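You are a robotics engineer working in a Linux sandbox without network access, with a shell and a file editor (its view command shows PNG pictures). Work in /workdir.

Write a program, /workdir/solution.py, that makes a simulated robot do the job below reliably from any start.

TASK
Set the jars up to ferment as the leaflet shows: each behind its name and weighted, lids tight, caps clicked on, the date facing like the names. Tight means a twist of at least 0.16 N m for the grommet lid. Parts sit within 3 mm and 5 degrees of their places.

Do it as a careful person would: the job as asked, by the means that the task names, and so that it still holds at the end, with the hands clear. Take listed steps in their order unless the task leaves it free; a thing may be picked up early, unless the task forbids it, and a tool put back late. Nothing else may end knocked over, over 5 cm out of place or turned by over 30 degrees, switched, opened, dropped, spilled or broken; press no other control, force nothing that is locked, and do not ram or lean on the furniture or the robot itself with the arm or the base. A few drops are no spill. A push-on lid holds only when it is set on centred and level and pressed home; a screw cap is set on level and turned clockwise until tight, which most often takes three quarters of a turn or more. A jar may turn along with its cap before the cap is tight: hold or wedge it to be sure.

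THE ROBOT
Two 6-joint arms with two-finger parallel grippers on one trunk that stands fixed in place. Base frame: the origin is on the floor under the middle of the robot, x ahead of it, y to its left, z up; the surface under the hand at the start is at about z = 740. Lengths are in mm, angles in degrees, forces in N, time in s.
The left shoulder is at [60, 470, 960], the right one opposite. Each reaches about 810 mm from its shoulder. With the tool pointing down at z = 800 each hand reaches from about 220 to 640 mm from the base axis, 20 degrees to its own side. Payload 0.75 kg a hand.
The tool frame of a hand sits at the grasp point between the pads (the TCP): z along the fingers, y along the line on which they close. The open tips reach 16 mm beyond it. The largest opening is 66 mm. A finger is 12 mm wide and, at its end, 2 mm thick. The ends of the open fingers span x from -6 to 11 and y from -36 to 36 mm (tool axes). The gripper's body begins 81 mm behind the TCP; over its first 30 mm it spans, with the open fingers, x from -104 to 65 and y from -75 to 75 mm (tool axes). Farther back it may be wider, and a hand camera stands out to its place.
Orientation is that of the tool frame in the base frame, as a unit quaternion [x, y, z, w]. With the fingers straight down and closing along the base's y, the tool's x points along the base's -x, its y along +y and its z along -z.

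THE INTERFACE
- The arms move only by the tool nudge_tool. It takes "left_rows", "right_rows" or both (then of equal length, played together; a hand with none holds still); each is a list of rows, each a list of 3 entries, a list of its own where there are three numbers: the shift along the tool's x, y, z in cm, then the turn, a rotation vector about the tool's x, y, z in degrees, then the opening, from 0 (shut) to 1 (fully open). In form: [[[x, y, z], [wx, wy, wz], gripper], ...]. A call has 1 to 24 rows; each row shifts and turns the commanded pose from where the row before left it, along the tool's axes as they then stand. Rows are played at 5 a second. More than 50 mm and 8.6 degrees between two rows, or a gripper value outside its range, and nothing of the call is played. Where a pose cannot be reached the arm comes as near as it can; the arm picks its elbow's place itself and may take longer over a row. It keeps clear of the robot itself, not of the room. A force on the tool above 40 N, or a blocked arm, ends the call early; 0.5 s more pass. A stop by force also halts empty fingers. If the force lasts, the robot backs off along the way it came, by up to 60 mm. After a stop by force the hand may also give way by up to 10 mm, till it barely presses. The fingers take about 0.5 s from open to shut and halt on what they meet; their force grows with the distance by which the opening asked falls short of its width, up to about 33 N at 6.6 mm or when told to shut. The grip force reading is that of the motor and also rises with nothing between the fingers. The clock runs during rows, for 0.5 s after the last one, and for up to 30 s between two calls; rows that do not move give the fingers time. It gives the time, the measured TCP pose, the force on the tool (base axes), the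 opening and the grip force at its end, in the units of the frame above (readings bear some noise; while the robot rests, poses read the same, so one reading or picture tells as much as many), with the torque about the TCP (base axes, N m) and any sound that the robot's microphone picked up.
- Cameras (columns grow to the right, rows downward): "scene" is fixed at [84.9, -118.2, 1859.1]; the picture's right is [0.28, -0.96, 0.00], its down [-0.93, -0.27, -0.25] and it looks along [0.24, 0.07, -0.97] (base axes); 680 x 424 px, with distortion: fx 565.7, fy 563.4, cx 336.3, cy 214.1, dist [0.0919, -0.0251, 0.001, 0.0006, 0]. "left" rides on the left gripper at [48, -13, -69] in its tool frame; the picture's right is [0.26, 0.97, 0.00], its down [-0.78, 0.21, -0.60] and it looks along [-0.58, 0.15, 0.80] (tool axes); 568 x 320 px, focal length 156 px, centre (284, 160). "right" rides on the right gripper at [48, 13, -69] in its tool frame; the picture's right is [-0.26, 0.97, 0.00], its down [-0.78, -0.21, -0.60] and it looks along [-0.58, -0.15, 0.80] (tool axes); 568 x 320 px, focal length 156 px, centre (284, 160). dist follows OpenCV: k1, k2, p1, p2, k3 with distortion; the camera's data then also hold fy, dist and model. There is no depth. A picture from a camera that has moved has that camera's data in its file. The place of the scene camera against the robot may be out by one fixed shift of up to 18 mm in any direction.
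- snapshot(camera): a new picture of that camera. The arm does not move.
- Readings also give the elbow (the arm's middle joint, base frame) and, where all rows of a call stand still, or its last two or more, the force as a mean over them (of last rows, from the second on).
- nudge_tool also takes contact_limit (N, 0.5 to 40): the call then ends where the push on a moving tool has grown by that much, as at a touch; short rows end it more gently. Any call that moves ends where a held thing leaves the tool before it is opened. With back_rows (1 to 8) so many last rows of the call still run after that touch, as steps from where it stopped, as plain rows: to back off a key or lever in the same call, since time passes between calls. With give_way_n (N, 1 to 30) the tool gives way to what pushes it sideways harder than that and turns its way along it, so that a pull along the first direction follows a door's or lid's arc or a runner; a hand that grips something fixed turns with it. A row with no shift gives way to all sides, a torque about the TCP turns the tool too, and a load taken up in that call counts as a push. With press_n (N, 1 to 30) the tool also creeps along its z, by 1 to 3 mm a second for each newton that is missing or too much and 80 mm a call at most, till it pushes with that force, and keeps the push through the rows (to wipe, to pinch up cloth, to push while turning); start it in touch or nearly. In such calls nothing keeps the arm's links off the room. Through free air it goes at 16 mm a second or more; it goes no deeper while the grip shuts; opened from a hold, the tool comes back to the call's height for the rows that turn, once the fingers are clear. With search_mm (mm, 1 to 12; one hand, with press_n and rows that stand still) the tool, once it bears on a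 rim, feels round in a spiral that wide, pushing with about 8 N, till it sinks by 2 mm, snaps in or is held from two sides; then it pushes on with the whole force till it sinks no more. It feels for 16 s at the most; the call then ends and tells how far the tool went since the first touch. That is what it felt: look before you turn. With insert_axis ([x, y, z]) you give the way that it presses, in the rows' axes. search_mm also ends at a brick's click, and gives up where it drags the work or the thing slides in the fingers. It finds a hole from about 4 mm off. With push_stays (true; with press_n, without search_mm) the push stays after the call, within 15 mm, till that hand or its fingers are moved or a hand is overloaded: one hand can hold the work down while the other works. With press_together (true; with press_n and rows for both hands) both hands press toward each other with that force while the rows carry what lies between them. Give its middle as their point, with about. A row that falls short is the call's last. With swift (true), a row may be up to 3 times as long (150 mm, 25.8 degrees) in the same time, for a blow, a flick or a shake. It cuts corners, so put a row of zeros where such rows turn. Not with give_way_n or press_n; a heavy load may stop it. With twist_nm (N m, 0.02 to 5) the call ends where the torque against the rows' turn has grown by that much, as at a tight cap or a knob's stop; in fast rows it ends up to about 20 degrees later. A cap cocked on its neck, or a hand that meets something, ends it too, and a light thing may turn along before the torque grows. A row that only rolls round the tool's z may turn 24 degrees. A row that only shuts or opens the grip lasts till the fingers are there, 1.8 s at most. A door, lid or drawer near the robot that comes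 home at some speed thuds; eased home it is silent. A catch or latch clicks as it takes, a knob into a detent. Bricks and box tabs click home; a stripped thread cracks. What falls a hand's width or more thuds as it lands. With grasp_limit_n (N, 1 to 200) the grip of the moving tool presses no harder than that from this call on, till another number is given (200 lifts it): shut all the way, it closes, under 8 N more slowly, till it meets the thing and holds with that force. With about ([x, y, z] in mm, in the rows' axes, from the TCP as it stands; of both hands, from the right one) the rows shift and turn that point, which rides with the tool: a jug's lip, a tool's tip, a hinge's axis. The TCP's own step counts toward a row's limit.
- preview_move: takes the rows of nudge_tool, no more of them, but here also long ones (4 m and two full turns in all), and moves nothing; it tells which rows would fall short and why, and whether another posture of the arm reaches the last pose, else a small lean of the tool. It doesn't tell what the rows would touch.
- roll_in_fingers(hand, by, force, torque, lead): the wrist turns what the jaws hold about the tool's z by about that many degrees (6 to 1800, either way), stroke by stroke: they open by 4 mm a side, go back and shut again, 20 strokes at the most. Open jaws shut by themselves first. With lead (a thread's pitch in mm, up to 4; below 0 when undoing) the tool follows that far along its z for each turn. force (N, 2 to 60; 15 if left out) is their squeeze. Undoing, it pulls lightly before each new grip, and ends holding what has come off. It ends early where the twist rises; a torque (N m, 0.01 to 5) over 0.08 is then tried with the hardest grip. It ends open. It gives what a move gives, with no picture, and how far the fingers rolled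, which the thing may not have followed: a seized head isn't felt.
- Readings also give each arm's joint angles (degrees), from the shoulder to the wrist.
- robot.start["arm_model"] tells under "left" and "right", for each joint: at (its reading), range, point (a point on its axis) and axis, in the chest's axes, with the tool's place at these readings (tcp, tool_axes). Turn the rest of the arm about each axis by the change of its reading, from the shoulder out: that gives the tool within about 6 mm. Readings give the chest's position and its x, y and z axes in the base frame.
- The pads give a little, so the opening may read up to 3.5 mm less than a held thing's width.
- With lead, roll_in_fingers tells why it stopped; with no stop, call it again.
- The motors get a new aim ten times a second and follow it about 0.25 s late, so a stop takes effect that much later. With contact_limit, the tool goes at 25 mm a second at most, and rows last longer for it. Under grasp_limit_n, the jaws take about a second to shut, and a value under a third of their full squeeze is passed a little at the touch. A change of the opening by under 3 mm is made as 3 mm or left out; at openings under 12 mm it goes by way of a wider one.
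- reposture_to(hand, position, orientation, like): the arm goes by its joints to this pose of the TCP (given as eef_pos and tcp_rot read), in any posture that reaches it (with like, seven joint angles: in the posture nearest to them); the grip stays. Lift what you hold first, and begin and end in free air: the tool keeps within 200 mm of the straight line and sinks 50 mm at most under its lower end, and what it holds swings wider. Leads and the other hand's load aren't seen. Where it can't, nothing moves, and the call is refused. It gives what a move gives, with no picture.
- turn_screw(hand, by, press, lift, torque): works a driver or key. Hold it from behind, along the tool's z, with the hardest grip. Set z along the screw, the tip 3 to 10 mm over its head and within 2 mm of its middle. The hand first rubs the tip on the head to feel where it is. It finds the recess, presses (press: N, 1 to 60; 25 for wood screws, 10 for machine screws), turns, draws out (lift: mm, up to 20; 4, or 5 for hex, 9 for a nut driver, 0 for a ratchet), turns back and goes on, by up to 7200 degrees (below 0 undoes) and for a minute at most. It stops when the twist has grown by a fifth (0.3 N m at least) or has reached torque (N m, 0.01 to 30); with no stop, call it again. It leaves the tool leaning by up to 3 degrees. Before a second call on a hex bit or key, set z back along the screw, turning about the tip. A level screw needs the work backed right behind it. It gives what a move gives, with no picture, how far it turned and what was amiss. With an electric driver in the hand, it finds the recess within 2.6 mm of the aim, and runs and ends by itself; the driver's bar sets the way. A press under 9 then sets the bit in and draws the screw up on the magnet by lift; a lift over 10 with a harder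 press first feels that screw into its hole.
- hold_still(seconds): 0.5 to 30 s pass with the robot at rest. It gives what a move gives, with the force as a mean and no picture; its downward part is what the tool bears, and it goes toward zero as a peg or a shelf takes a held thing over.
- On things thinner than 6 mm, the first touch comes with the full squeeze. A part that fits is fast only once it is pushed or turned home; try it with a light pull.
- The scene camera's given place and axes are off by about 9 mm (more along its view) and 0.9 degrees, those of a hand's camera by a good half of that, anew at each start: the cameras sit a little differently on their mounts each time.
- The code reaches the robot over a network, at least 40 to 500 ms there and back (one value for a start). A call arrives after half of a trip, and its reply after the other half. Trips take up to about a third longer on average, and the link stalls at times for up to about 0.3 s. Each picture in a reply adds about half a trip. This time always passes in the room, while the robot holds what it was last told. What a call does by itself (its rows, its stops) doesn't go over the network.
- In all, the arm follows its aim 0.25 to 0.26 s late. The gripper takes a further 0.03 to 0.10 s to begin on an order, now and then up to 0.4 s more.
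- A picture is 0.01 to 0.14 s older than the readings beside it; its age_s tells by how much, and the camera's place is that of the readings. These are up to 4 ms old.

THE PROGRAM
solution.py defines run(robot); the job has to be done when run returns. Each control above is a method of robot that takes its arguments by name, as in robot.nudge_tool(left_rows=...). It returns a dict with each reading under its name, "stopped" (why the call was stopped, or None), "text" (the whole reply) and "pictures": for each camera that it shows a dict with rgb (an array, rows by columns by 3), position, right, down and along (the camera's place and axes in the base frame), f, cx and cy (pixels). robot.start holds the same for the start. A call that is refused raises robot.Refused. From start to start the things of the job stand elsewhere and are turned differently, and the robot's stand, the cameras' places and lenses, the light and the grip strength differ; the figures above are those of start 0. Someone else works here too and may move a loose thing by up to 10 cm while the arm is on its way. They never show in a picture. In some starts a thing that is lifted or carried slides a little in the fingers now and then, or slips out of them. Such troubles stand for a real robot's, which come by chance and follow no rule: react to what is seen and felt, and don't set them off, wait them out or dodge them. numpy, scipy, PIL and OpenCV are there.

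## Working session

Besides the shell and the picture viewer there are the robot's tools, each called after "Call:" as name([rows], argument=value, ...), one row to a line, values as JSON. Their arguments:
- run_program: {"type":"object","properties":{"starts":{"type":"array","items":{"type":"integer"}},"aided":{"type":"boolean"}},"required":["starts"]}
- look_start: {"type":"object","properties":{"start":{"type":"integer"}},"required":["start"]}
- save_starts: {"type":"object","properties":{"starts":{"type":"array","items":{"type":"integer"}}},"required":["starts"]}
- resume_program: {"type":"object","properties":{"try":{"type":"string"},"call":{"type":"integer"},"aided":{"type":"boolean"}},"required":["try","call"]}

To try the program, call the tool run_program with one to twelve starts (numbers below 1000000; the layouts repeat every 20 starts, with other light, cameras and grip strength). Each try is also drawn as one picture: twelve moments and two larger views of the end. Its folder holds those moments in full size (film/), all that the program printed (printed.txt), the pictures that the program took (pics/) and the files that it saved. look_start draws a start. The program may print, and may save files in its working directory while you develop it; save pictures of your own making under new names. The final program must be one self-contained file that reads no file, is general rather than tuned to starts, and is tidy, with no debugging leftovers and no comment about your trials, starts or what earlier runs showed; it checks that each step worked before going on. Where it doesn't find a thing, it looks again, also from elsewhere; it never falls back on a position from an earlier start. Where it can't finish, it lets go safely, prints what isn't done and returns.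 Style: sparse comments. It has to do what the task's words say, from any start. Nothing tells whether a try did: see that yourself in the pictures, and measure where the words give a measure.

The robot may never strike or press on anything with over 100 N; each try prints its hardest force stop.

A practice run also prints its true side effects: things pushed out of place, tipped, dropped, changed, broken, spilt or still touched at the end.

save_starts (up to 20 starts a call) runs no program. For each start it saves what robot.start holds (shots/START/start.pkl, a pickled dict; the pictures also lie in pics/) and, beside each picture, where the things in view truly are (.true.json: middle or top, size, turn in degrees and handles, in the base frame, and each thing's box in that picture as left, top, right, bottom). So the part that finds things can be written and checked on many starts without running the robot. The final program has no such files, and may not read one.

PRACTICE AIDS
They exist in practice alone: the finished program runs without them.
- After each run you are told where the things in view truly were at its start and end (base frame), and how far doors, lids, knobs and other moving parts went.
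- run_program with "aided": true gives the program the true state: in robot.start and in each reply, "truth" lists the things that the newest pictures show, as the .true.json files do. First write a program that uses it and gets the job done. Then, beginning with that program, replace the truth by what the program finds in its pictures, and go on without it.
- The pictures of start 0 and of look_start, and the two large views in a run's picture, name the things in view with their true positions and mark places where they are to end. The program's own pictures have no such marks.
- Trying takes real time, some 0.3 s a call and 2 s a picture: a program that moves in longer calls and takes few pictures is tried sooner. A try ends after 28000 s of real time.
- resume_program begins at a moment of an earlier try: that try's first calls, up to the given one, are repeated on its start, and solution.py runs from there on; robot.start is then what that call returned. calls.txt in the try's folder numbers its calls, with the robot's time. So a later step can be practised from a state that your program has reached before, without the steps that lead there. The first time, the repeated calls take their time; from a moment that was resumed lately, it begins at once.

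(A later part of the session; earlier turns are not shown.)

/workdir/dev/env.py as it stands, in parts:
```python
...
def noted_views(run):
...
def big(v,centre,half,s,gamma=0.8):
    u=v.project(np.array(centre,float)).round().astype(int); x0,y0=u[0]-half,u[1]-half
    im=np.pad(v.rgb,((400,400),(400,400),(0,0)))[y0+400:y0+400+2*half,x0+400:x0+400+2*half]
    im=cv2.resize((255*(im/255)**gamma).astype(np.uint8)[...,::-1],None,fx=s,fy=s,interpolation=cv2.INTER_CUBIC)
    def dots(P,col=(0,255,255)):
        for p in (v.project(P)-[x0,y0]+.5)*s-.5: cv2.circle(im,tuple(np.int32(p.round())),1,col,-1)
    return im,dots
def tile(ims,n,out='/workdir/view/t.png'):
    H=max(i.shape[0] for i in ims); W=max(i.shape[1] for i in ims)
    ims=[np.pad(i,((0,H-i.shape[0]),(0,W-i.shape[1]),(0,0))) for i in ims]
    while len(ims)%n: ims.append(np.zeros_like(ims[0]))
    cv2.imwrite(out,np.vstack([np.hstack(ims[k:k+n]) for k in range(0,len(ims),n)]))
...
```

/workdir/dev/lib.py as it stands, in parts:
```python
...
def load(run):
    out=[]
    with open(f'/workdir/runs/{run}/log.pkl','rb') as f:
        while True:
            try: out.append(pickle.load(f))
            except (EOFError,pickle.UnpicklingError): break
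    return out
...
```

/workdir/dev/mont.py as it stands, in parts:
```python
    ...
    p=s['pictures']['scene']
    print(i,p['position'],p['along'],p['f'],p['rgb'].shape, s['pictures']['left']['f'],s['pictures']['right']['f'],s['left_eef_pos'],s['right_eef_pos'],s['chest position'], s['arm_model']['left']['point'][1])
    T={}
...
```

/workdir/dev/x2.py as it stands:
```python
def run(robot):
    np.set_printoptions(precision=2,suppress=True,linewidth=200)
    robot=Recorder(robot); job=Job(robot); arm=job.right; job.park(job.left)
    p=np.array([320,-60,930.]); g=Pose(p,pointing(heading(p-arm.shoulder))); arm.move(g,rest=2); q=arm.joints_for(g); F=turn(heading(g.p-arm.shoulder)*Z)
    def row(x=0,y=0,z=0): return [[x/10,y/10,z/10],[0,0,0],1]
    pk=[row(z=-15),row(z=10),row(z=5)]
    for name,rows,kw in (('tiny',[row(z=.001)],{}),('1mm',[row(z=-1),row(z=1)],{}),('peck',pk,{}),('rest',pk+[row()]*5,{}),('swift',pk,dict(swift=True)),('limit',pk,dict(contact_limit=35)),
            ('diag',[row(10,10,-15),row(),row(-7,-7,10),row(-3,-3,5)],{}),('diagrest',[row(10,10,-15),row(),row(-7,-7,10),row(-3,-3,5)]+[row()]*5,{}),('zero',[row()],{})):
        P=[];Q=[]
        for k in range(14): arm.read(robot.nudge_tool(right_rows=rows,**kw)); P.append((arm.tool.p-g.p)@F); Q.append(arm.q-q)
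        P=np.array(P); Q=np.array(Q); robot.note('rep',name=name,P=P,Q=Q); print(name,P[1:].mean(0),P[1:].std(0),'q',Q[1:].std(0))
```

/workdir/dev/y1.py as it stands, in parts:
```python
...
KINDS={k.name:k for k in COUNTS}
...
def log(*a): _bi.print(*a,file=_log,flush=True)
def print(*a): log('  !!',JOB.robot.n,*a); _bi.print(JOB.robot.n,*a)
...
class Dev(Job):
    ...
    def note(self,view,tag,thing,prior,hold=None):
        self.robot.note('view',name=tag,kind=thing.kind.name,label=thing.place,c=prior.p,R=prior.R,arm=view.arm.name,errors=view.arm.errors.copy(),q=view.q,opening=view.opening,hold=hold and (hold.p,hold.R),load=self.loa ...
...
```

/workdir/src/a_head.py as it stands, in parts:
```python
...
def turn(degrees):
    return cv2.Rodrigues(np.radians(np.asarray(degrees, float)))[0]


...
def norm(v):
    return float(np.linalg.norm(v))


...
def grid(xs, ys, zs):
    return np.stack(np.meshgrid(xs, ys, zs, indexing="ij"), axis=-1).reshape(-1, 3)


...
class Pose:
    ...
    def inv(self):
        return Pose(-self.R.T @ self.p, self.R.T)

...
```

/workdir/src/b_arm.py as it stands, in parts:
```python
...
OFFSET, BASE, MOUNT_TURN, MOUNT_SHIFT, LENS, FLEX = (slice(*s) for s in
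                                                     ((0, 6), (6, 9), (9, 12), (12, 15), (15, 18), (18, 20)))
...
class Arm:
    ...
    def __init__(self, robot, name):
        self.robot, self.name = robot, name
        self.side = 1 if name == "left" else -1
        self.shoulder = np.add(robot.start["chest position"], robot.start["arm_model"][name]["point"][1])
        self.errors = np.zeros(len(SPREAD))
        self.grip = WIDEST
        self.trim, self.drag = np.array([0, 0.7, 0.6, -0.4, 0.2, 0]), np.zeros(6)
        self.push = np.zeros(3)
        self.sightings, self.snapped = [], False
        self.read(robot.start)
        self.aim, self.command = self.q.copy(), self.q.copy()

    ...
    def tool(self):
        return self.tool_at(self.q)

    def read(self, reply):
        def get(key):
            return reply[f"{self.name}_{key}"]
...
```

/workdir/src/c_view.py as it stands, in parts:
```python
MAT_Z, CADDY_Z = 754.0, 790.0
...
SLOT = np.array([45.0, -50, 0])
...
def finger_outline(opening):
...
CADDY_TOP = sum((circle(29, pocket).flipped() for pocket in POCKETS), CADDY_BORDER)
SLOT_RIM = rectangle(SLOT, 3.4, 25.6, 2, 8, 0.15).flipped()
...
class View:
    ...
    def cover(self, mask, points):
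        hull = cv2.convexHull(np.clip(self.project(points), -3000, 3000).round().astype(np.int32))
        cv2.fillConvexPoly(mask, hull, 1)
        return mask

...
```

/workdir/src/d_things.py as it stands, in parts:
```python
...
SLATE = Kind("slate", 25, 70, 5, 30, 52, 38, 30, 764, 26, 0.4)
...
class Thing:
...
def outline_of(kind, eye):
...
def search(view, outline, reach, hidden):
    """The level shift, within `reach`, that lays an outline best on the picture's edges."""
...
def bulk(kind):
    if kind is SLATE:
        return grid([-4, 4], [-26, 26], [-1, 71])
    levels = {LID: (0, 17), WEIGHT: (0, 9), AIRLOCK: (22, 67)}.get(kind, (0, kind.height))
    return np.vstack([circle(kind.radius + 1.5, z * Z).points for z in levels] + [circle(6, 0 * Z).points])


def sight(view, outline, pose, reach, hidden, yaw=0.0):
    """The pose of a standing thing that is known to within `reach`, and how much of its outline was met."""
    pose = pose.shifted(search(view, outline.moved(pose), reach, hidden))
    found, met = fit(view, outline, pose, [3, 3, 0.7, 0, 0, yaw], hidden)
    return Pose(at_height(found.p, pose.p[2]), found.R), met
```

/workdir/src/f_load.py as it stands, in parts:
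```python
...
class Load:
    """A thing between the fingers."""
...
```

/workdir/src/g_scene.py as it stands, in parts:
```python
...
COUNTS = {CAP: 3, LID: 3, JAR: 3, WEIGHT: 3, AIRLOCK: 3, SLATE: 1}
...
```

View /workdir/view/t.png

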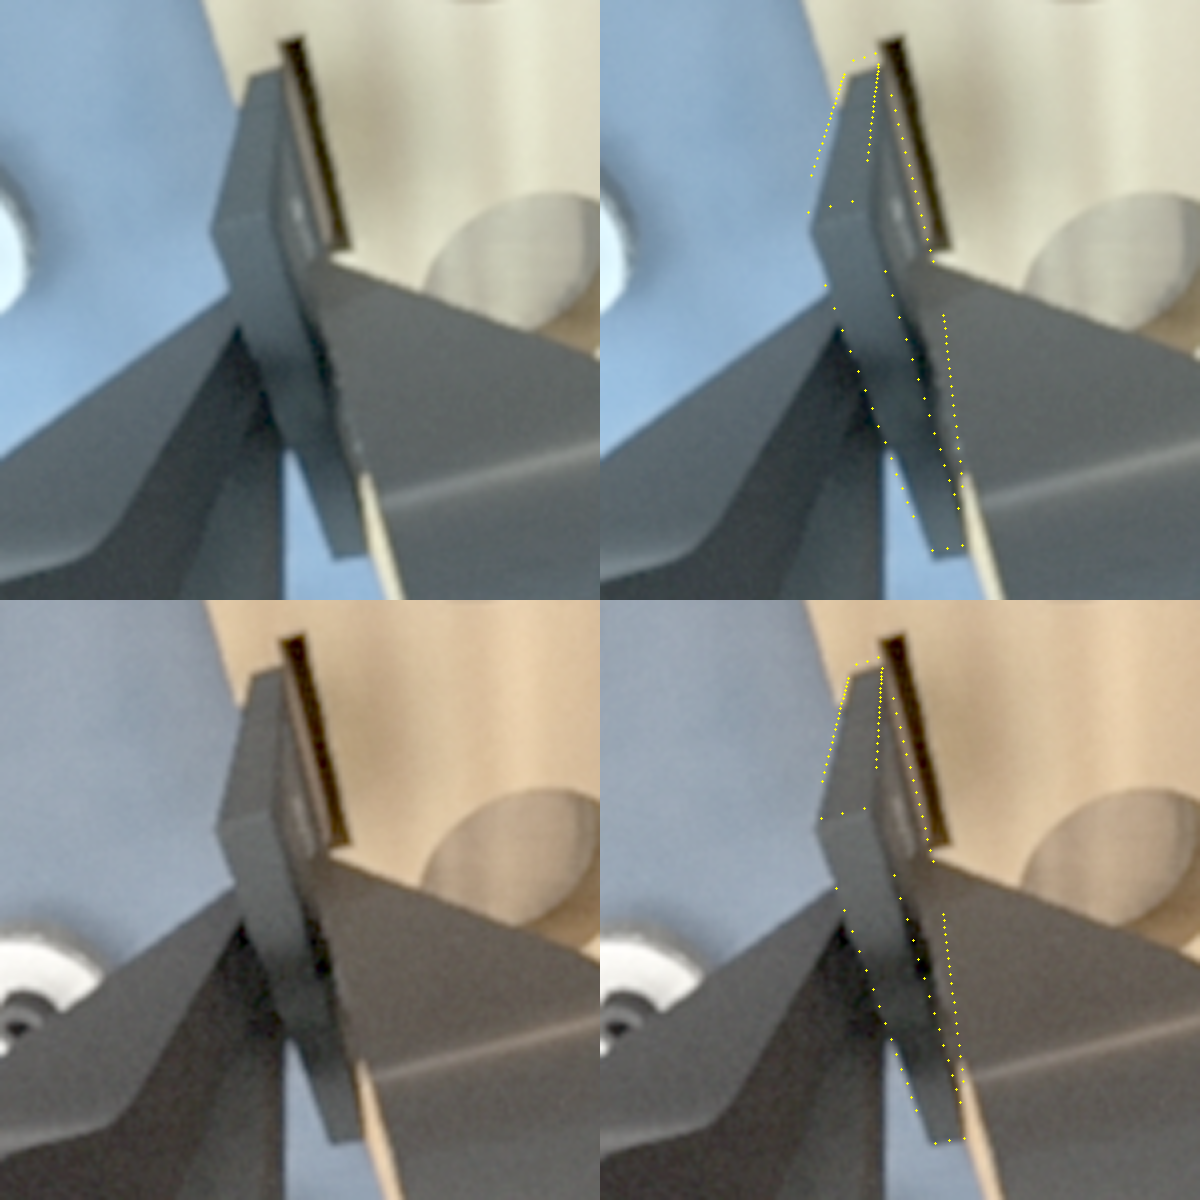

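```bash
cd /workdir && python - <<'EOF'
import json
for t in json.load(open('/workdir/shots/0/pics/000_scene.true.json'))['things']:
    if t['name'] in('date slate','jar caddy','dust cap'): print(t)
EOF
cat > dev/s4.py <<'EOF'
exec(open('/workdir/dev/env.py').read())
ims=[]
for run in sys.argv[1:]:
    start,V=noted_views(run)
    V=[v for v in V if v.note['name']=='locate' and v.note['kind']=='slate']
    for v in (V[0],V[-1]):
        pose=Pose(v.note['c'],v.note['R']); pose,met=sight(v,outline_of(SLATE,pose.inv()@v.camera.p),pose,8,v.hidden,3.0)
        im,dots=big(v,pose@[0,0,45],50,4,0.5); ims.append(im.copy()); dots(pose@outline_of(SLATE,pose.inv()@v.camera.p).points); ims.append(im)
tile(ims,4)
EOF
python dev/s4.py 024_start44 024_start47 024_start55
```

```text
{'name': 'date slate', 'centre': [350.0, -205.0, 789.0], 'size': [50.0, 6.0, 70.0], 'yaw': -90.0, 'tilt': 0, 'foot_top_z': [754.0, 824.0], 'box': [432, 225, 446, 235]}
{'name': 'dust cap', 'centre': [255.0, -170.0, 760.0], 'size': [38.0, 38.0, 12.0], 'yaw': -90.0, 'tilt': 0, 'foot_top_z': [754.0, 766.0], 'box': [387, 265, 408, 285]}
{'name': 'dust cap', 'centre': [255.0, -245.0, 760.0], 'size': [38.0, 38.0, 12.0], 'yaw': -90.0, 'tilt': 0, 'foot_top_z': [754.0, 766.0], 'box': [425, 279, 442, 297]}
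{'name': 'dust cap', 'centre': [252.0, -350.0, 760.0], 'size': [38.0, 38.0, 12.0], 'yaw': 67.0, 'tilt': 0, 'foot_top_z': [754.0, 766.0]}
```

View /workdir/view/t.png

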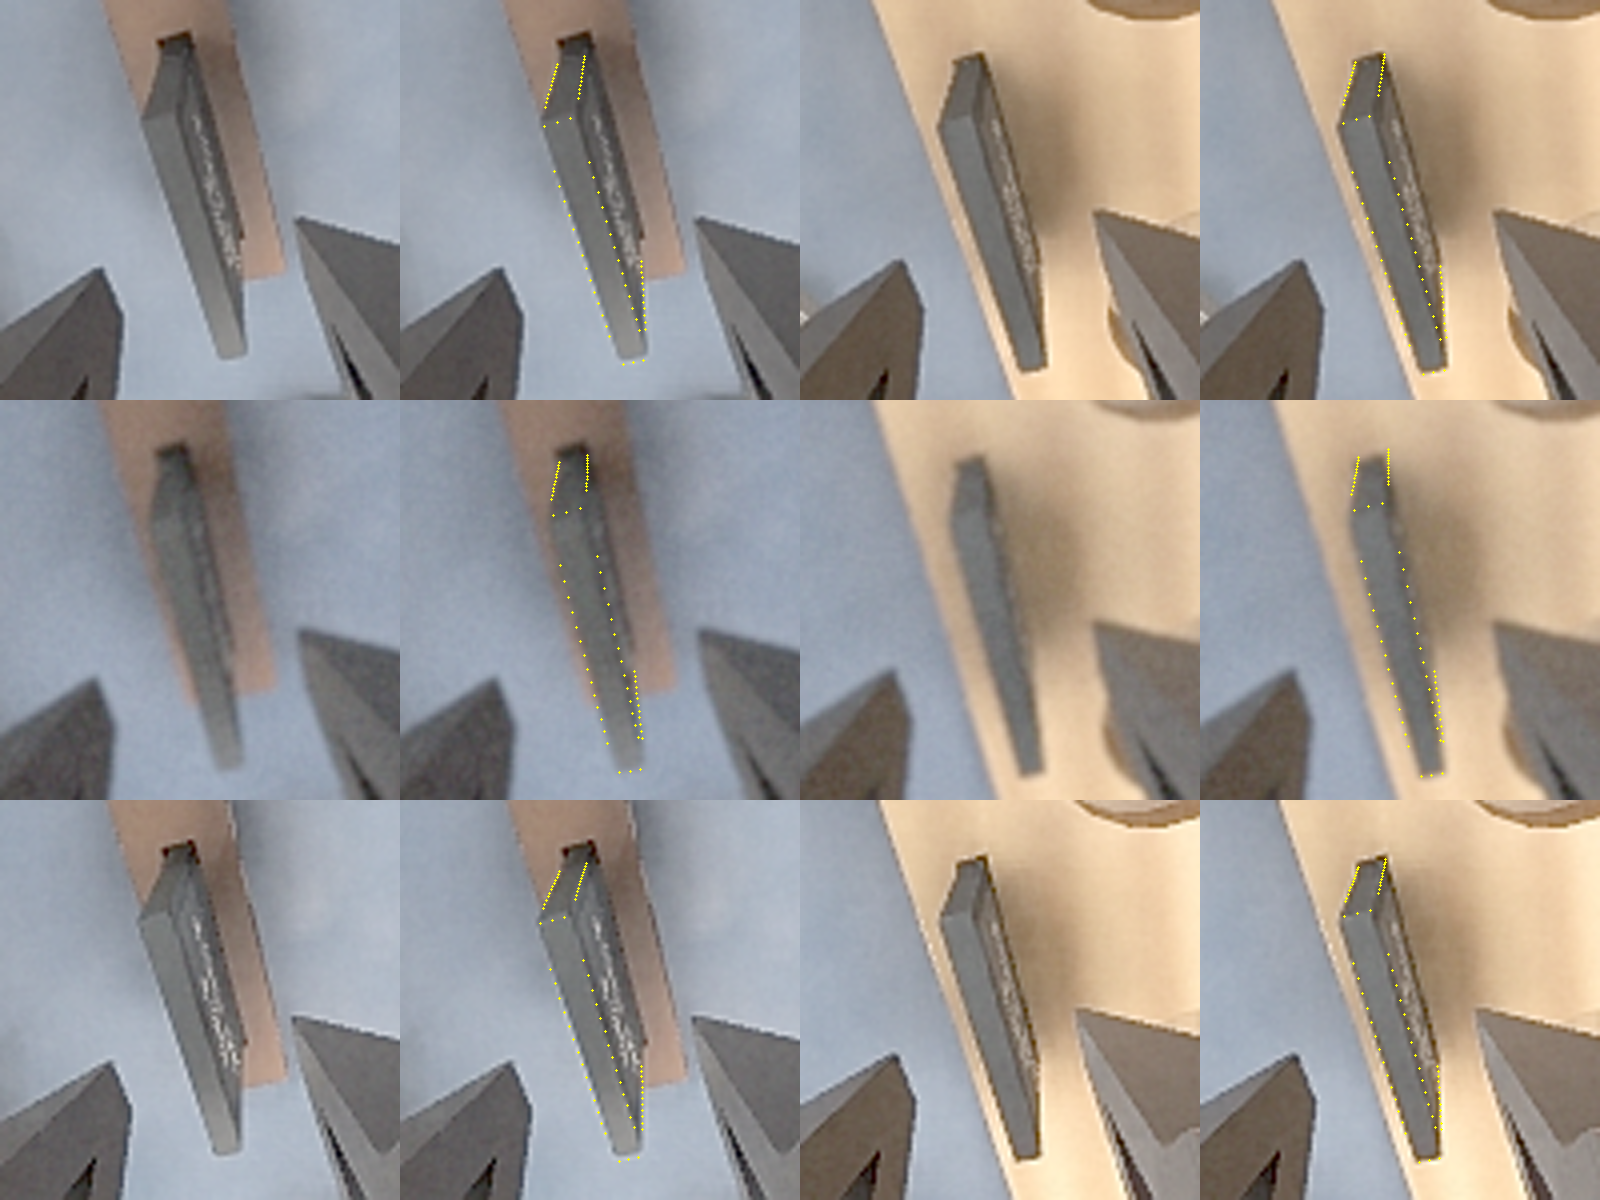

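```bash
cd /workdir && cat > dev/s5.py <<'EOF'
exec(open('/workdir/dev/env.py').read())
ims=[]
for run in sys.argv[1:]:
    start,V=noted_views(run); L=load(run); S=[r for n,t,r in L if n=='note' and t=='state'][0]
    board=Pose(*S['board'])
    v=[v for v in V if v.note['name']=='held' and v.note['kind']=='slate'][0]
    out=CADDY_TOP+SLOT_RIM; out=out[np.linalg.norm(out.points-SLOT,axis=1)<85]
    hid=v.cover(v.hidden.copy(),Pose(v.note['c'],v.note['R'])@bulk(SLATE)); caddy,met=sight(v,out,board,4,hid,.7)
    G=caddy@Pose(np.array([*S['true_caddy'],CADDY_Z])).inv()
    t=[t for t in v.truth if 'slate' in t['name']][0]; print(t, v.arm.errors[MOUNT_SHIFT])
    pose=Pose(G@(np.array(t['centre'])-35*Z),G.R@turn((t['yaw']+90)*Z))
    im,dots=big(v,pose@[0,0,40],80,4,0.5); dots(pose@grid([-3,3],[-25,25],[0,70])); dots(caddy@SLOT_RIM.points,(0,255,0)); dots(v.tool@finger_outline(v.opening).points,(0,0,255)); ims.append(im)
    print(pose.p-v.note['c'])
tile(ims,2)
EOF
python dev/s5.py 024_start76 024_start41 024_start68 024_start47
```

```text
{'name': 'date slate', 'centre': [349.0, -150.0, 848.0], 'size': [50.0, 6.0, 70.0], 'yaw': -90.0, 'tilt': 1, 'foot_top_z': [813.0, 883.0]} [-2.98 -1.38  9.33]
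[0.39 0.99 0.82]
{'name': 'date slate', 'centre': [400.0, -150.0, 848.0], 'size': [50.0, 6.0, 70.0], 'yaw': -90.0, 'tilt': 0, 'foot_top_z': [813.0, 883.0]} [-1.33 -1.27  6.61]
[1.02 0.25 0.59]
{'name': 'date slate', 'centre': [347.0, -101.0, 848.0], 'size': [50.0, 6.0, 70.0], 'yaw': -90.0, 'tilt': 1, 'foot_top_z': [813.0, 883.0]} [ 0.84 -0.76  9.58]
[-1.27 -0.53  0.27]
{'name': 'date slate', 'centre': [347.0, -102.0, 848.0], 'size': [50.0, 6.0, 70.0], 'yaw': -90.0, 'tilt': 0, 'foot_top_z': [813.0, 883.0]} [ 0.82 -2.36  2.47]
[ 0.07 -0.81  0.92]
```

View /workdir/view/t.png

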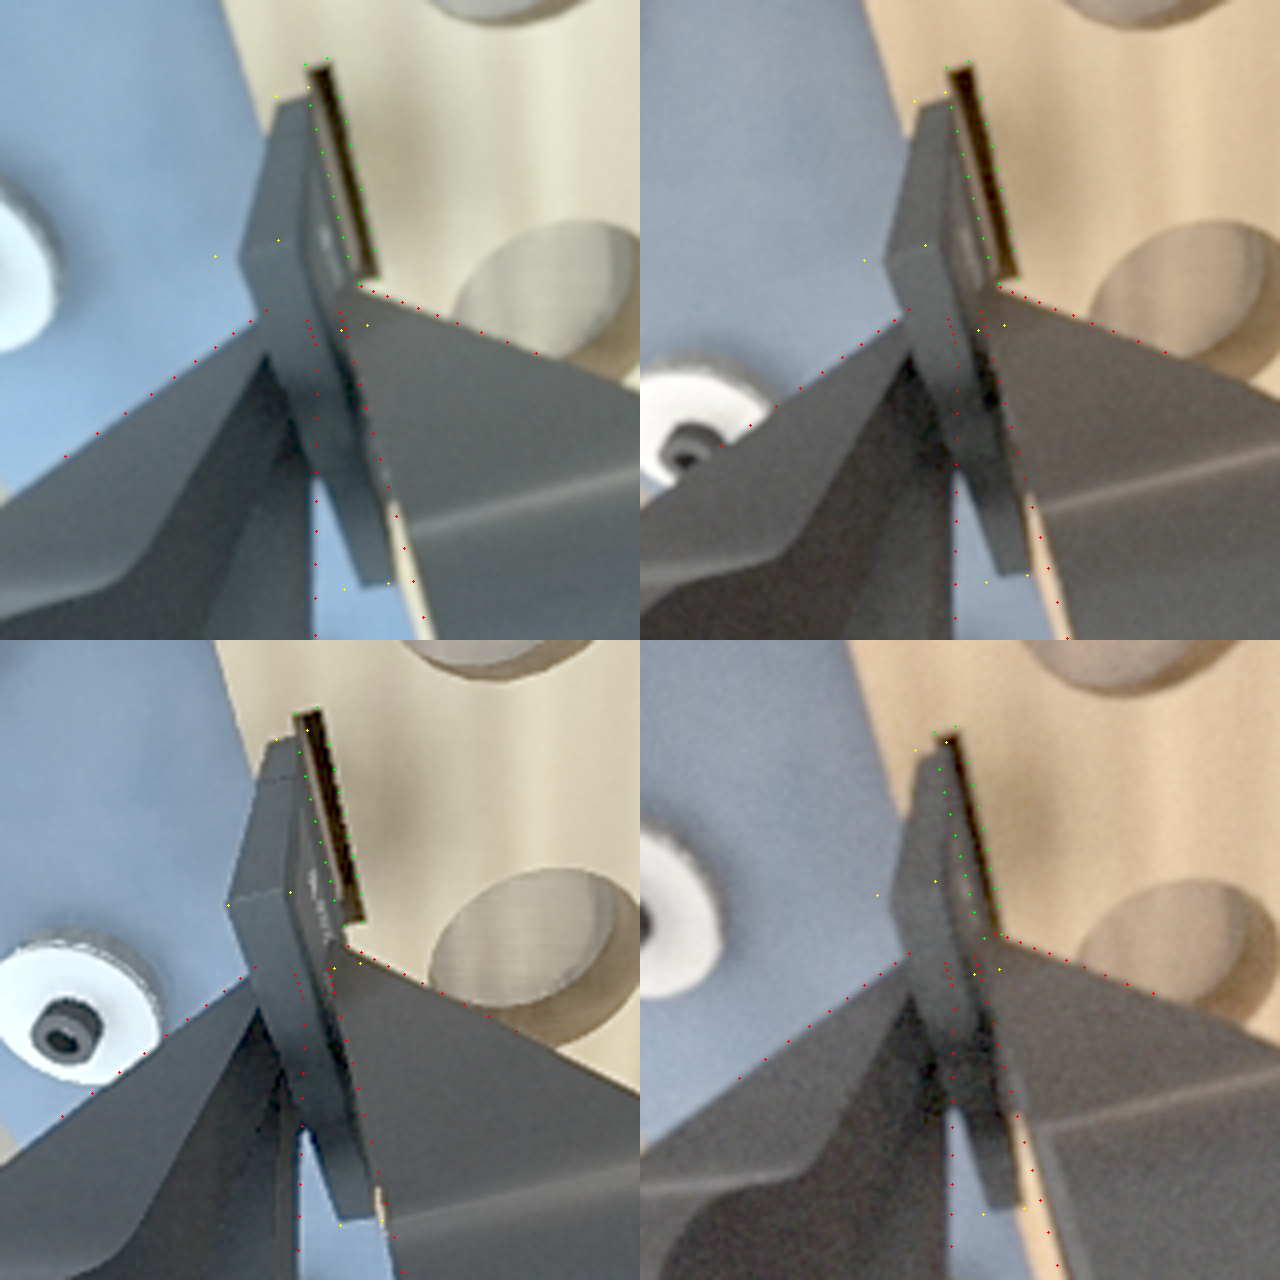

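```bash
cd /workdir && echo "#### 45"; grep -n -B8 -A14 '!!' runs/024_start45/log.txt | cut -c1-190; echo "#### 33"; sed -n '/== .* weight 2/,$p' runs/024_start33/log.txt | cut -c1-190 | head -40
```

```text
#### 45
20-    peck True [-2.7  1.5 -6. ] F -2.8 push -3.0
21-   111 seated [ 0.9 -0.6  0.2] F [-0.2  1.2  6. ] e-t [0.5 0.  0.2] tilt 0
22-   let go at [ 0.9 -0.6  0.2] F [-0.2  1.2  6. ]
23-   115 locate jar2 0.76 moved [-0. -1.] e-t [-0.3 -0.6  0. ] tilt 0
24-== 115 jar 1
25-  115 grasp jar1 left lean 0 at [433.6 195.  754. ] to [298.4  -0.8 764. ] trim [ 0.1  0.7  0.2  0.5  0.6 -0.1]
26-   119 locate jar1 0.65 moved [ 0.2 -0.5] e-t [ 0.6 -0.2  0. ] tilt 0
27-   hold [-0.7  0.  79.7] open 55.3
28:  !! 124 stopped in row 5 (left hand): the held thing left the tool; the commanded pose is now the measured one; trying again
29-  SEEK 126 jar1 [434.2 194.3 754. ]
30-  -> [432.3 199.5 754. ] e-t [ 0.1 -0.1  0. ] tilt 0
31-  135 grasp jar1 left lean 0 at [432.3 199.5 754. ] to [298.4  -0.8 764. ] trim [ 0.2  1.   0.4 -0.1  0.4 -0.1]
32-   138 locate jar1 0.74 moved [0.4 0.2] e-t [0.4 0.  0. ] tilt 0
33-   hold [ 0.9  0.  80.2] open 55.3
34-   146 held 0.78 shift [ 0.4 -0.4 -0.7] turn [-0.3 -0.2 -0. ] e-t [ 0.4  0.2 -0.4] tilt 1 est 0.3
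35-   146 caddy 1.00 [-0.1 -0. ] 0.0
36-    peck True [-0.5  0.6 -4.1] F -0.4 push -1.5
37-   158 seated [0.4 0.7 0. ] F [ 0.2  1.5 10.6] e-t [ 0.2 -0.3  0. ] tilt 1
38-   let go at [0.4 0.7 0. ] F [ 0.2  1.5 10.6]
39-   162 locate jar1 0.75 moved [-0.   0.1] e-t [ 0.2 -0.2  0. ] tilt 0
40-== 162 jar 0
41-  162 grasp jar0 left lean 0 at [452.1 297.2 754. ] to [298.1  99.5 764. ] trim [ 0.   0.8  0.4  0.8  0.4 -0.2]
42-   165 locate jar0 0.78 moved [-0.5 -0.3] e-t [0.5 0.3 0. ] tilt 0
--
197-    press 12 [  0.6   0.6 -11.8] [-0.5 -0.8  5.5] True
198-    press 6 [  1.5   4.  -11.3] [2.  4.4 5.1] True
199-    press 1 [-0.2  1.8 -8.2] [-0.4 -0.7 -1.5] True
200-   let go at [-0.2  1.8 -8.2] F [-0.4 -0.7 -1.5]
201-   658 locate cap 0.93 moved [-0.2 -0.7] e-t [1.  0.9 0.8] tilt 0
202-== 658 cap 1
203-  658 grasp cap right lean 0 at [ 254.1 -294.6  754. ] to [297.4  -0.4 924.8] trim [-0.3  0.   1.7  0.2 -0.6 -0.4]
204-   663 locate cap 0.91 moved [-1.4 -1.5] e-t [-0.9 -0.6  0. ] tilt 0
205:  !! 669 the fingers missed the cap; trying again
206-  SEEK 671 cap [ 251.8 -296.8  754. ]
207-  -> [ 222.7 -290.5  754. ] e-t [ 0.2 -2.   0. ] tilt 0
208-  680 grasp cap right lean 0 at [ 222.7 -290.5  754. ] to [297.4  -0.4 924.8] trim [-0.3  0.2  0.5 -1.2  0.2  0.9]
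209-   683 locate cap 0.90 moved [-0.8  0.9] e-t [-0.6 -1.1  0. ] tilt 0
210-   hold [ 0.6  0.  19.3] open 36.8
211-   691 held 1.00 shift [0.4 0.2 1. ] turn [-0.3 -0.   0. ] e-t [ 1.8  0.9 -0.4] tilt 1 est 0.7
212-   691 locate airlock 0.81 moved [-0.   0.3] e-t [ 0.  -0.7 -0.2] tilt 0
213-    peck False [-0.1  0.6 -3.3] F 8.8 push 0.0
214-    peck False [-0.  -1.2 -0.6] F 9.3 push 0.0
215-    peck False [-0.6 -0.5 -0.3] F 7.2 push 0.0
216-   707 held 1.00 shift [0.1 0.  1. ] turn [-0.1  0.1 -0. ] e-t [ 0.6 -0.7 -0.3] tilt 1 est 0.1
217-   707 locate airlock 0.82 moved [ 0.2 -0.4] e-t [ 0.2 -0.  -0.2] tilt 0
218-    peck False [ 0.5 -0.3 -1.1] F 7.4 push 0.0
219-    peck False [ 2.1  2.6 -1.9] F 8.2 push 0.0
#### 33
== 162 weight 2
  162 grasp weight left lean 10 at [400.8 239.4 754. ] to [393.7 -51.  840. ] trim [ 0.2  0.7  0.7 -0.3  0.3 -0. ]
   165 locate weight 0.95 moved [0.1 0.8] e-t [0.3 0.7 0. ] tilt 0
   hold [ 1.7  0.  28.1] open 12.2
   173 held 0.96 shift [0.6 0.2 0.6] turn [ 0.3 -3.   0. ] e-t [-1.2 -0.3  0.7] tilt 1 est 2.7
   173 locate jar2 0.83 moved [ 0.4 -0.8] e-t [-1.1 -0.2  0. ] tilt 0
  !! 178 the left arm cannot get there; trying again
   182 held 1.00 shift [-0.  -0.1  0.2] turn [ 0.1  0.  -0. ] e-t [-0.1 -1.7  1.7] tilt 4 est 0.9
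   182 locate jar2 0.62 moved [ 1.6 -1.1] e-t [ 0.5 -1.3  0. ] tilt 0
    peck False [-16.2   1.8  -0.6] F 31.6 push 0.3
    peck False [-16.    1.6  -1. ] F 34.8 push 0.3
    peck False [-16.9   1.4  -1.6] F 31.5 push 0.3
   202 held 0.77 shift [ 0.2 -0.2  0.3] turn [-0.1 -0.9 -0. ] e-t [-1.1 -0.3 -1.5] tilt 3 est 3.4
   202 locate jar2 0.34 moved [0. 0.] e-t [ 2.5 -3.3 -1. ] tilt 3
  !! 202 the seat of the weight is not in sight; trying again
   206 held 0.80 shift [ 8.4 -1.2  3.7] turn [  0.1 -20.5   0.2] e-t [ 0.  -4.5  1.8] tilt 58 est 9.5
   206 locate jar2 0.62 moved [-1.5  1.3] e-t [-1. -0.  0.] tilt 0
  !! 215 stopped in row 21 (left hand): the force on the tool passed its limit at 40 N (the readings are from after the stop); the commanded pose is now the measured one; trying again
^
  File "solution.py", line 1472, in fit_in
    self.keep_trying(lambda: self.bring(place), 7, seek=True)
    ~~~~~~~~~~~~~~~~^^^^^^^^^^^^^^^^^^^^^^^^^^^^^^^^^^^^^^^^^
  File "solution.py", line 1463, in keep_trying
    self.draw_back()
    ~~~~~~~~~~~~~~^^
  File "solution.py", line 1455, in draw_back
    arm.move(within_reach(arm, arm.goal.shifted(self.thing.kind.lift * Z)), speed=50)
    ~~~~~~~~^^^^^^^^^^^^^^^^^^^^^^^^^^^^^^^^^^^^^^^^^^^^^^^^^^^^^^^^^^^^^^^^^^^^^^^^^
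  File "solution.py", line 246, in move
    self.follow(path, rest)
    ~~~~~~~~~~~^^^^^^^^^^^^
  File "solution.py", line 220, in follow
    self.play(self.commands_for(path + path[-1:] * rest))
    ~~~~~~~~~^^^^^^^^^^^^^^^^^^^^^^^^^^^^^^^^^^^^^^^^^^^^
  File "solution.py", line 203, in play
    raise Trouble(reply["stopped"] or f"the {self.name} arm cannot get there")
<run_path>.Trouble: the left arm cannot get there

  !! 216 FAILED Trouble('the left arm cannot get there')
real 553 calls 216
```

```bash
cd /workdir && echo "#### 44"; sed -n '/== .* cap 0/,$p' runs/024_start44/log.txt | cut -c1-170 | head -50;  echo "#### 47"; grep -B8 -A12 '!!' runs/024_start47/log.txt | cut -c1-170 | head -50; echo "#### 55"; sed -n '/== .* lid 0/,$p' runs/024_start55/log.txt | cut -c1-170 | head -8
```

```text
#### 44
== 651 cap 0
  651 grasp cap right lean 15 at [ 361.7 -284.   754. ] to [398.   47.2 924.8] trim [ 0.2  0.9  0.  -0.3  1.   0.2]
   655 locate cap 1.00 moved [0.4 0.6] e-t [0.8 0.2 0. ] tilt 0
   hold [ 3.5  0.  20.6] open 37.0
   675 held 1.00 shift [0.6 0.1 1.8] turn [-0.2 -1.  -0. ] e-t [ 0.2  0.2 -0.5] tilt 2 est 2.1
   675 locate airlock 0.88 moved [ 0.7 -0.1] e-t [ 1.5 -0.1 -0.2] tilt 0
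    peck False [-1.9  0.8  0.5] F 0.8 push 0.0
    peck False [-2.6  1.1 -1.8] F -1.8 push 0.0
    peck True [-1.4  0.6 -4.1] F -0.7 push -1.5
   696 seated [-0.8  0.5  0. ] F [3.7 4.9 3.3] e-t [-0.3 -0.6 -0.2] tilt 2
    press 6 [-0.6  0.  -0.1] [2.3 4.2 7.6] False
    press 9 [-1.4 -2.2 -0. ] [-1.5 -1.5  5.8] False
    press 12 [-1.1 -1.  -0.6] [-0.5  1.   9.9] False
    press 15 [-1.2 -0.9 -0.8] [-2.1 -2.  12.4] False
    press 18 [-1.1 -0.5 -1.6] [ 1.5  3.  18.1] True
    press 12 [-0.6  0.5 -1.5] [ 0.4  2.  14.1] True
    press 6 [ 0.7  2.1 -1.2] [1.3 3.9 6.5] True
    press 1 [ 0.7  1.9 -1.1] [2.7 5.4 2.7] True
   let go at [ 0.7  1.9 -1.1] F [2.7 5.4 2.7]
   708 locate cap 0.97 moved [-1.6 -2.3] e-t [1.  0.1 0.8] tilt 0
== 708 cap 1
  708 grasp cap right lean 0 at [ 352.2 -346.8  754. ] to [399.2 -52.2 924.8] trim [ 0.2  0.8 -0.1 -0.   0.8  0. ]
   713 locate cap 0.90 moved [1.  0.6] e-t [1.1 0.4 0. ] tilt 0
   hold [ 0.2  0.  19.6] open 36.7
   721 held 0.95 shift [2.8 0.  1.4] turn [ -0.4 -11.1  -0. ] e-t [ 1.  -0.2 -0.6] tilt 6 est 11.6
   721 locate airlock 0.82 moved [0.4 0.5] e-t [ 0.7  0.  -0.2] tilt 0
    peck False [-5.1 -0.1 -0. ] F 6.9 push 0.0
    peck False [-5.5  0.  -0.1] F 9.2 push 0.0
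    peck False [-5.4  0.1 -0.4] F 11.1 push 0.0
   742 held 0.82 shift [ 0.4 -0.1  1.6] turn [ 0.3 -2.2  0. ] e-t [ 1.  -0.8  1.2] tilt 1 est 0.3
   742 locate airlock 0.00 moved [0. 0.] e-t [ 0.7  0.  -0.2] tilt 0
  !! 742 the seat of the cap is not in sight; trying again
   746 held 0.89 shift [0.9 0.  0.1] turn [-0.3 -5.2 -0. ] e-t [ 1.  -0.7  1.4] tilt 4 est 1.6
   746 locate airlock 0.94 moved [0.2 0.2] e-t [ 0.9  0.2 -0.2] tilt 0
    peck True [-73.4   0.4 -63.7] F 3.5 push -1.5
   758 seated [-45.2 -55.2 -58.9] F [ 1.2  1.1 10.4] e-t [-2.2 -3.  -0.1] tilt 41
    press 6 [-43.  -52.3 -59.9] [-6.6 -7.3 20.7] False
    press 9 [-41.5 -50.2 -60.5] [-7.  -8.7 27.6] False
  !! 761 stopped in row 3 (right hand): the force on the tool passed its limit at 40 N (the readings are from after the stop); the commanded pose is now the measured one;
                          ~~~~~~~~~~~~~~^^^^^^^^^^^^
  File "solution.py", line 1476, in fit_in
    self.keep_trying(self.click, 3)
    ~~~~~~~~~~~~~~~~^^^^^^^^^^^^^^^
  File "solution.py", line 1463, in keep_trying
    self.draw_back()
    ~~~~~~~~~~~~~~^^
  File "solution.py", line 1455, in draw_back
    arm.move(within_reach(arm, arm.goal.shifted(self.thing.kind.lift * Z)), speed=50)
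    ~~~~~~~~^^^^^^^^^^^^^^^^^^^^^^^^^^^^^^^^^^^^^^^^^^^^^^^^^^^^^^^^^^^^^^^^^^^^^^^^^
  File "solution.py", line 246, in move
#### 47
   hold [ 1.5  0.  20.1] open 36.9
   735 held 0.74 shift [ 4.6  0.6 -1.3] turn [ -0.6 -23.1  -0.1] e-t [-0.4  0.3 -3.3] tilt 1 est 23.6
   735 locate airlock 0.70 moved [0.2 0.6] e-t [-0.1 -0.1 -0.2] tilt 0
    peck False [ 1.  -1.  -1.8] F 4.7 push 0.0
    peck False [ 0.1  1.2 -3.2] F 7.6 push 0.0
    peck False [ 1.   0.6 -2.2] F 1.0 push 0.0
   756 held 0.96 shift [ 1.2 -0.5  1.8] turn [-0.1 -0.2 -0. ] e-t [ 0.  -0.7 -1.5] tilt 6 est 0.2
   756 locate airlock 0.34 moved [0. 0.] e-t [-0.1  0.9 -0.2] tilt 0
  !! 756 the seat of the cap is not in sight; trying again
   760 held 1.00 shift [-0.  -0.   0.2] turn [-0.1  0.1  0. ] e-t [-0.1 -0.5 -0.9] tilt 7 est 0.5
   760 locate airlock 0.00 moved [0. 0.] e-t [-0.1  0.9 -0.2] tilt 0
  !! 760 the seat of the cap is not in sight; trying again
   764 held 0.96 shift [-0.  -0.1  0. ] turn [-0.1  0.1  0. ] e-t [-0.1 -0.4 -0.8] tilt 6 est 0.2
   764 locate airlock 0.04 moved [0. 0.] e-t [-0.1  0.9 -0.2] tilt 0
  !! 764 the seat of the cap is not in sight; trying again
   768 held 0.96 shift [-0.1 -0.   0.3] turn [-0.1  0.4 -0. ] e-t [-0.5 -0.2 -0.5] tilt 6 est 0.6
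   768 locate airlock 0.00 moved [0. 0.] e-t [-0.1  0.9 -0.2] tilt 0
  !! 768 the seat of the cap is not in sight; trying again
   772 held 0.89 shift [-0.1  0.   0. ] turn [-0. -0. -0.] e-t [-0.1 -0.1 -0.7] tilt 5 est 0.6
   772 locate airlock 0.58 moved [ 0.4 -1. ] e-t [ 0.3 -0.1 -0.2] tilt 0
    peck True [ 0.   0.6 -5.5] F 0.8 push -1.5
   780 seated [-0.1  1.1  0. ] F [3.5 5.1 6.3] e-t [-0.8  0.1 -0.2] tilt 5
    press 6 [ 0.4  1.8 -0.7] [2.5 3.5 7.6] False
    press 9 [-0.4  0.1 -1.2] [-0.4 -0.5  7.9] False
    press 12 [-0.2  0.5 -1.4] [ 1.7  1.8 13.9] False
    press 15 [-0.1  0.7 -1.4] [-1.6 -4.  14.4] False
    press 18 [-0.2  0.9 -1.5] [ 0.2  1.4 18.9] False
    press 21 [ 0.3  1.1 -2.6] [-0.4 -0.4 20.8] True
    press 15 [ 0.   0.6 -2.7] [-1.1  0.5 12.8] True
    press 9 [-0.3 -0.3 -2.6] [-0.6 -0.4  6.5] True
#### 55
== 465 lid 0
  !! 465 no arm can bring the lid to its place; trying again
  SEEK 467 lid [548.9   0.4 754. ]
  -> [548.9   0.4 754. ] e-t [0.6 0.5 0.5] tilt 0
on.py", line 1597, in run
    try: job.work(); log('DONE')
         ~~~~~~~~^^
  File "solution.py", line 1487, in work
```

```bash
cd /workdir && cat > dev/h1.py <<'EOF'
import re,sys,glob
for f in sorted(glob.glob(f'/workdir/runs/{sys.argv[1]}*/log.txt')):
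    first=False; print(f.split('/')[-2])
    for l in open(f):
        if ' grasp ' in l: first=True; g=' '.join(l.split()[2:6])
        if ' held ' in l and first and 'tilt' in l:
            first=False; m=re.search(r'held (\S+) shift \[(.*?)\] turn \[(.*?)\] e-t \[(.*?)\] tilt (\S+) est (\S+)',l)
            if float(m[5])>=3 or float(m[6])>=4 or float(m[1])<0.7: print('   ',g,'|',l.strip()[:130])
EOF
python dev/h1.py 024; python - <<'EOF'
exec(open('/workdir/dev/env.py').read())
L=[x for x in load('024_start33')[1:] if x[0]!='note']
for n in range(174,181):
    name,kw,r=L[n-1]; print(n,name,len(kw.get('left_rows',[])),r.get('left_joint angles'),r.get('left_eef_pos'),r['text'][:420].replace('\n',' | ') if 'reach' in r['text'] else '')
EOF
```

```text
024_start33
024_start41
024_start44
    jar2 left lean 0 | 94 held 0.68 shift [-0.1  0.8  2. ] turn [ 0.1 -0.2 -0. ] e-t [-0.1  0.5 -0.1] tilt 0 est 0.4
    jar1 left lean 10 | 138 held 0.63 shift [0.4 0.  0.7] turn [-0.1 -0.2 -0. ] e-t [ 0.7 -1.1 -0.9] tilt 1 est 0.7
    cap right lean 0 | 721 held 0.95 shift [2.8 0.  1.4] turn [ -0.4 -11.1  -0. ] e-t [ 1.  -0.2 -0.6] tilt 6 est 11.6
024_start45
024_start47
    slate right lean 0 | 69 held 0.58 shift [-0.1  0.6 -0.3] turn [ 0.1  0.2 -0.1] e-t [ 0.6  1.  -1. ] tilt 0 est 0.5
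    jar2 left lean 5 | 95 held 0.62 shift [-1.4  0.9  1.7] turn [ 0.5  2.3 -0. ] e-t [ 0.8 -0.6  0.9] tilt 1 est 1.7
    jar2 right lean 0 | 116 held 0.67 shift [-1.2  0.2  0.2] turn [0.1 0.2 0. ] e-t [ 1.2  0.1 -0.4] tilt 0 est 0.5
    cap right lean 0 | 735 held 0.74 shift [ 4.6  0.6 -1.3] turn [ -0.6 -23.1  -0.1] e-t [-0.4  0.3 -3.3] tilt 1 est 23.6
024_start55
024_start60
024_start68
024_start69
024_start76
174 nudge_tool 5 [56.3, 64.0, 0.0, 12.7, 2.8, 93.3, 2.7] [397.4, -52.8, 910.3] 
175 nudge_tool 5 [56.1, 62.9, 0.0, 17.1, 3.1, 91.9, 2.6] [395.6, -49.1, 898.5] 
176 nudge_tool 5 [56.1, 64.8, 0.0, 14.6, 3.0, 94.2, 2.7] [393.7, -45.8, 891.7] 
177 nudge_tool 5 [56.0, 64.5, 0.0, 14.5, 3.2, 93.2, 2.7] [396.7, -48.3, 895.3] 
178 nudge_tool 5 [56.0, 61.9, 0.0, 16.8, 2.8, 92.3, 1.9] [397.8, -47.8, 910.8] clock: 304.4 | left_eef_pos: [397.8, -47.8, 910.8] | left_tcp_rot: [0.455, 0.887, -0.06, 0.058] | left_contact_force: [0.8, -0.6, -0.4] | left_wrist_torque: [-0.01, 0.03, 0.01] | left_opening: 12.2 | left_finger_force: 28.6 | left_joint angles: [56.0, 61.9, 0.0, 16.8, 2.8, 92.3, 1.9] | left_elbow: [224.0, 227.2, 1049.0] | left hand out of reach, approached as far as the arm can: row 3 (row 3: the arm is stretched; short by 10.0 mm and
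179 nudge_tool 4 [56.1, 54.9, 0.0, 25.4, 2.7, 91.6, 2.1] [389.0, -36.3, 936.3] 
180 nudge_tool 4 [56.0, 59.9, 0.0, 20.7, 3.3, 91.2, 2.6] [393.5, -45.4, 910.3] 
```

```bash
cd /workdir && python - <<'EOF'
exec(open('/workdir/dev/env.py').read())
A=load('024_start33'); L=[x for x in A[1:] if x[0]!='note']
print(L[177][2]['text'][330:])
for r in L[177][1]['left_rows']: print(np.round(r[0],2),np.round(r[1],2))
print([ (j['range']) if isinstance(j,dict) else j for j in [A[0][2]['arm_model']['left']['range']]])
S=[r for n,t,r in A if n=='note' and t=='state'][-1]; print(S['arms'][0]['errors'].round(1),S['arms'][0]['trim'])
print(S['arms'][1]['errors'].round(1))
A=load('024_start44'); L=[x for x in A[1:] if x[0]!='note']
for n in list(range(716,728))+list(range(744,759)):
    name,kw,r=L[n-1]; print(n,name,len(kw.get('right_rows',[])),r.get('right_joint angles'),r.get('right_eef_pos'),r['text'][380:600].replace('\n',' | ') if 'reach' in r['text'] else '')
EOF
```

```text
approached as far as the arm can: row 3 (row 3: the arm is stretched; short by 10.0 mm and 1.0 degrees)
right_eef_pos: [306.2, -484.8, 1002.7]
right_tcp_rot: [-0.003, 0.999, 0.034, 0.015]
right_contact_force: [0.3, 0.3, -0.3]
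right_wrist_torque: [0.01, 0.0, 0.02]
right_opening: 29.9
right_finger_force: 0.1
right_joint angles: [-6.7, -21.0, 0.0, 122.5, 4.1, 77.4, -8.0]
right_elbow: [8.1, -463.9, 1261.0]
left joints allow a turn about the tool's z of: [170.0, -170.0]
chest position: [0.0, 0.2, 960.0]
chest axes: [[1.0, 0.0, 0.0], [0.0, 1.0, 0.0], [0.0, 0.0, 1.0]]
[-0.6   0.86 -3.11] [-0.6  -2.69  0.69]
[0. 0. 0.] [0. 0. 0.]
[ 0.52 -0.68  2.05] [ 0.39  1.93 -0.46]
[ 0.06 -0.14  0.46] [ 0.11  0.29 -0.07]
[ 0.06 -0.12  0.4 ] [ 0.1   0.25 -0.07]
[[[-175.0, 175.0], [-104.0, 70.0], [0.0, 0.0], [2.0, 178.0], [-175.0, 175.0], [-105.0, 126.0], [-175.0, 175.0]]]
[ 1.1  0.6 -0.8 -2.7  2.1 -2.8 -0.1 -1.1  2.5  0.2 -0.7 -0.4  8.1 -1.7 -2.9 -0.1  0.   0.1 -0.1  0. ] [ 0.21  0.74  0.68 -0.26  0.26 -0.02]
[ 0.9  0.7  0.4 -3.1  0.3  2.3  0.1  1.1  6.9  0.1 -0.1 -0.1  1.8 -3.5 -4.3 -0.7 -0.6 -0.4 -0.   0.1]
716 nudge_tool 2 [23.1, 19.2, 0.0, 128.2, 0.8, 31.6, 2.7] [353.4, -343.6, 771.2] 
717 nudge_tool 3 [23.0, 19.3, 0.0, 128.2, 0.9, 31.9, 2.3] [352.3, -343.9, 770.7] 
718 nudge_tool 3 [23.0, 15.3, 0.0, 127.5, 0.8, 36.7, 2.1] [354.3, -343.7, 795.1] 
719 nudge_tool 18 [45.8, 39.0, 0.0, 46.2, -0.4, 93.3, -2.0] [437.0, -83.9, 981.3] 
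720 nudge_tool 5 [45.7, 39.1, 0.0, 46.6, -0.3, 92.7, -2.0] [438.1, -84.1, 978.5] 
721 snapshot 0 None None 
722 nudge_tool 5 [50.8, 57.1, 0.0, 16.3, 0.9, 116.2, 2.3] [397.9, -50.4, 961.5] 
723 nudge_tool 5 [50.6, 58.7, 0.0, 14.1, 1.2, 117.8, 2.2] [398.5, -53.0, 957.4] 
724 nudge_tool 5 [50.6, 56.9, 0.0, 19.0, 1.3, 115.1, 2.2] [397.4, -52.4, 950.6] 
725 nudge_tool 5 [50.6, 59.1, 0.0, 15.1, 1.3, 118.2, 2.1] [395.5, -54.7, 949.9] 
726 nudge_tool 5 [50.7, 56.8, 0.0, 19.1, 0.9, 115.4, 2.0] [396.8, -53.9, 951.4] 
727 nudge_tool 5 [50.5, 59.2, 0.0, 14.3, 1.2, 118.2, 2.3] [397.2, -54.6, 951.8] 
744 nudge_tool 3 [50.7, 54.2, 0.0, 25.6, 1.1, 115.9, 2.5] [386.4, -66.1, 947.6] 
745 nudge_tool 5 [50.7, 54.5, 0.0, 25.2, 0.9, 116.2, 2.5] [386.4, -66.2, 947.7] 
746 snapshot 0 None None 
747 nudge_tool 2 [50.8, 55.9, 0.0, 26.5, 1.2, 119.7, 2.1] [376.0, -77.0, 933.4] 
748 nudge_tool 5 [50.8, 57.1, 0.0, 26.1, 1.1, 120.1, 2.1] [376.1, -78.2, 925.2] 
749 nudge_tool 5 [50.6, 56.2, 0.0, 29.5, 1.4, 119.3, 1.9] [372.6, -83.3, 918.3] 
750 nudge_tool 5 [50.7, 56.4, 0.0, 31.1, 1.1, 119.5, 1.9] [369.1, -87.4, 911.3] 
751 nudge_tool 5 [50.7, 56.1, 0.0, 33.4, 1.3, 119.1, 2.2] [365.4, -91.3, 904.9] 
752 nudge_tool 5 [50.5, 56.0, 0.0, 35.0, 1.1, 119.0, 2.0] [363.7, -95.6, 900.4] 
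753 nudge_tool 5 [50.7, 55.6, 0.0, 37.1, 1.1, 118.9, 2.1] [359.0, -99.1, 895.8] 
754 nudge_tool 4 [50.7, 56.1, 0.0, 38.3, 1.1, 118.5, 2.1] [356.7, -102.0, 887.0] 
755 nudge_tool 7 [50.7, 56.8, 0.0, 38.1, 1.1, 118.2, 2.1] [357.2, -101.0, 881.4] 
756 nudge_tool 2 [50.7, 56.9, 0.0, 37.8, 1.1, 118.1, 2.1] [357.8, -100.2, 881.2] 
757 nudge_tool 4 [50.7, 57.0, 0.0, 37.7, 1.1, 117.9, 2.1] [358.4, -99.7, 880.8] 
758 nudge_tool 2 [50.7, 57.0, 0.0, 37.7, 1.1, 117.5, 2.1] [359.0, -98.7, 880.1] 
```

```bash
cd /workdir && cat > dev/h2.py <<'EOF'
exec(open('/workdir/dev/env.py').read())
ims=[]; KINDS={k.name:k for k in COUNTS}
for a in sys.argv[1:]:
    run,n=a.split(':'); start,V=noted_views(run)
    v=[v for v in V if v.note['name']=='held' and v.n==int(n)][0]; kind=KINDS[v.note['kind']]
    pose=Pose(v.note['c'],v.note['R']); load_=Load(v.arm,Thing(kind,pose),Pose(*v.note['hold'])); load_.sight(v)
    for p in (None,pose,v.tool@load_.hold):
        im,dots=big(v,pose@[0,0,kind.pads],62,4,0.6); ims.append(im)
        if p: dots(p@outline_of(kind,p.inv()@v.camera.p).points)
tile(ims,3)
EOF
python dev/h2.py 024_start44:721 024_start47:735 024_start44:675
```

```text
(no output)
```

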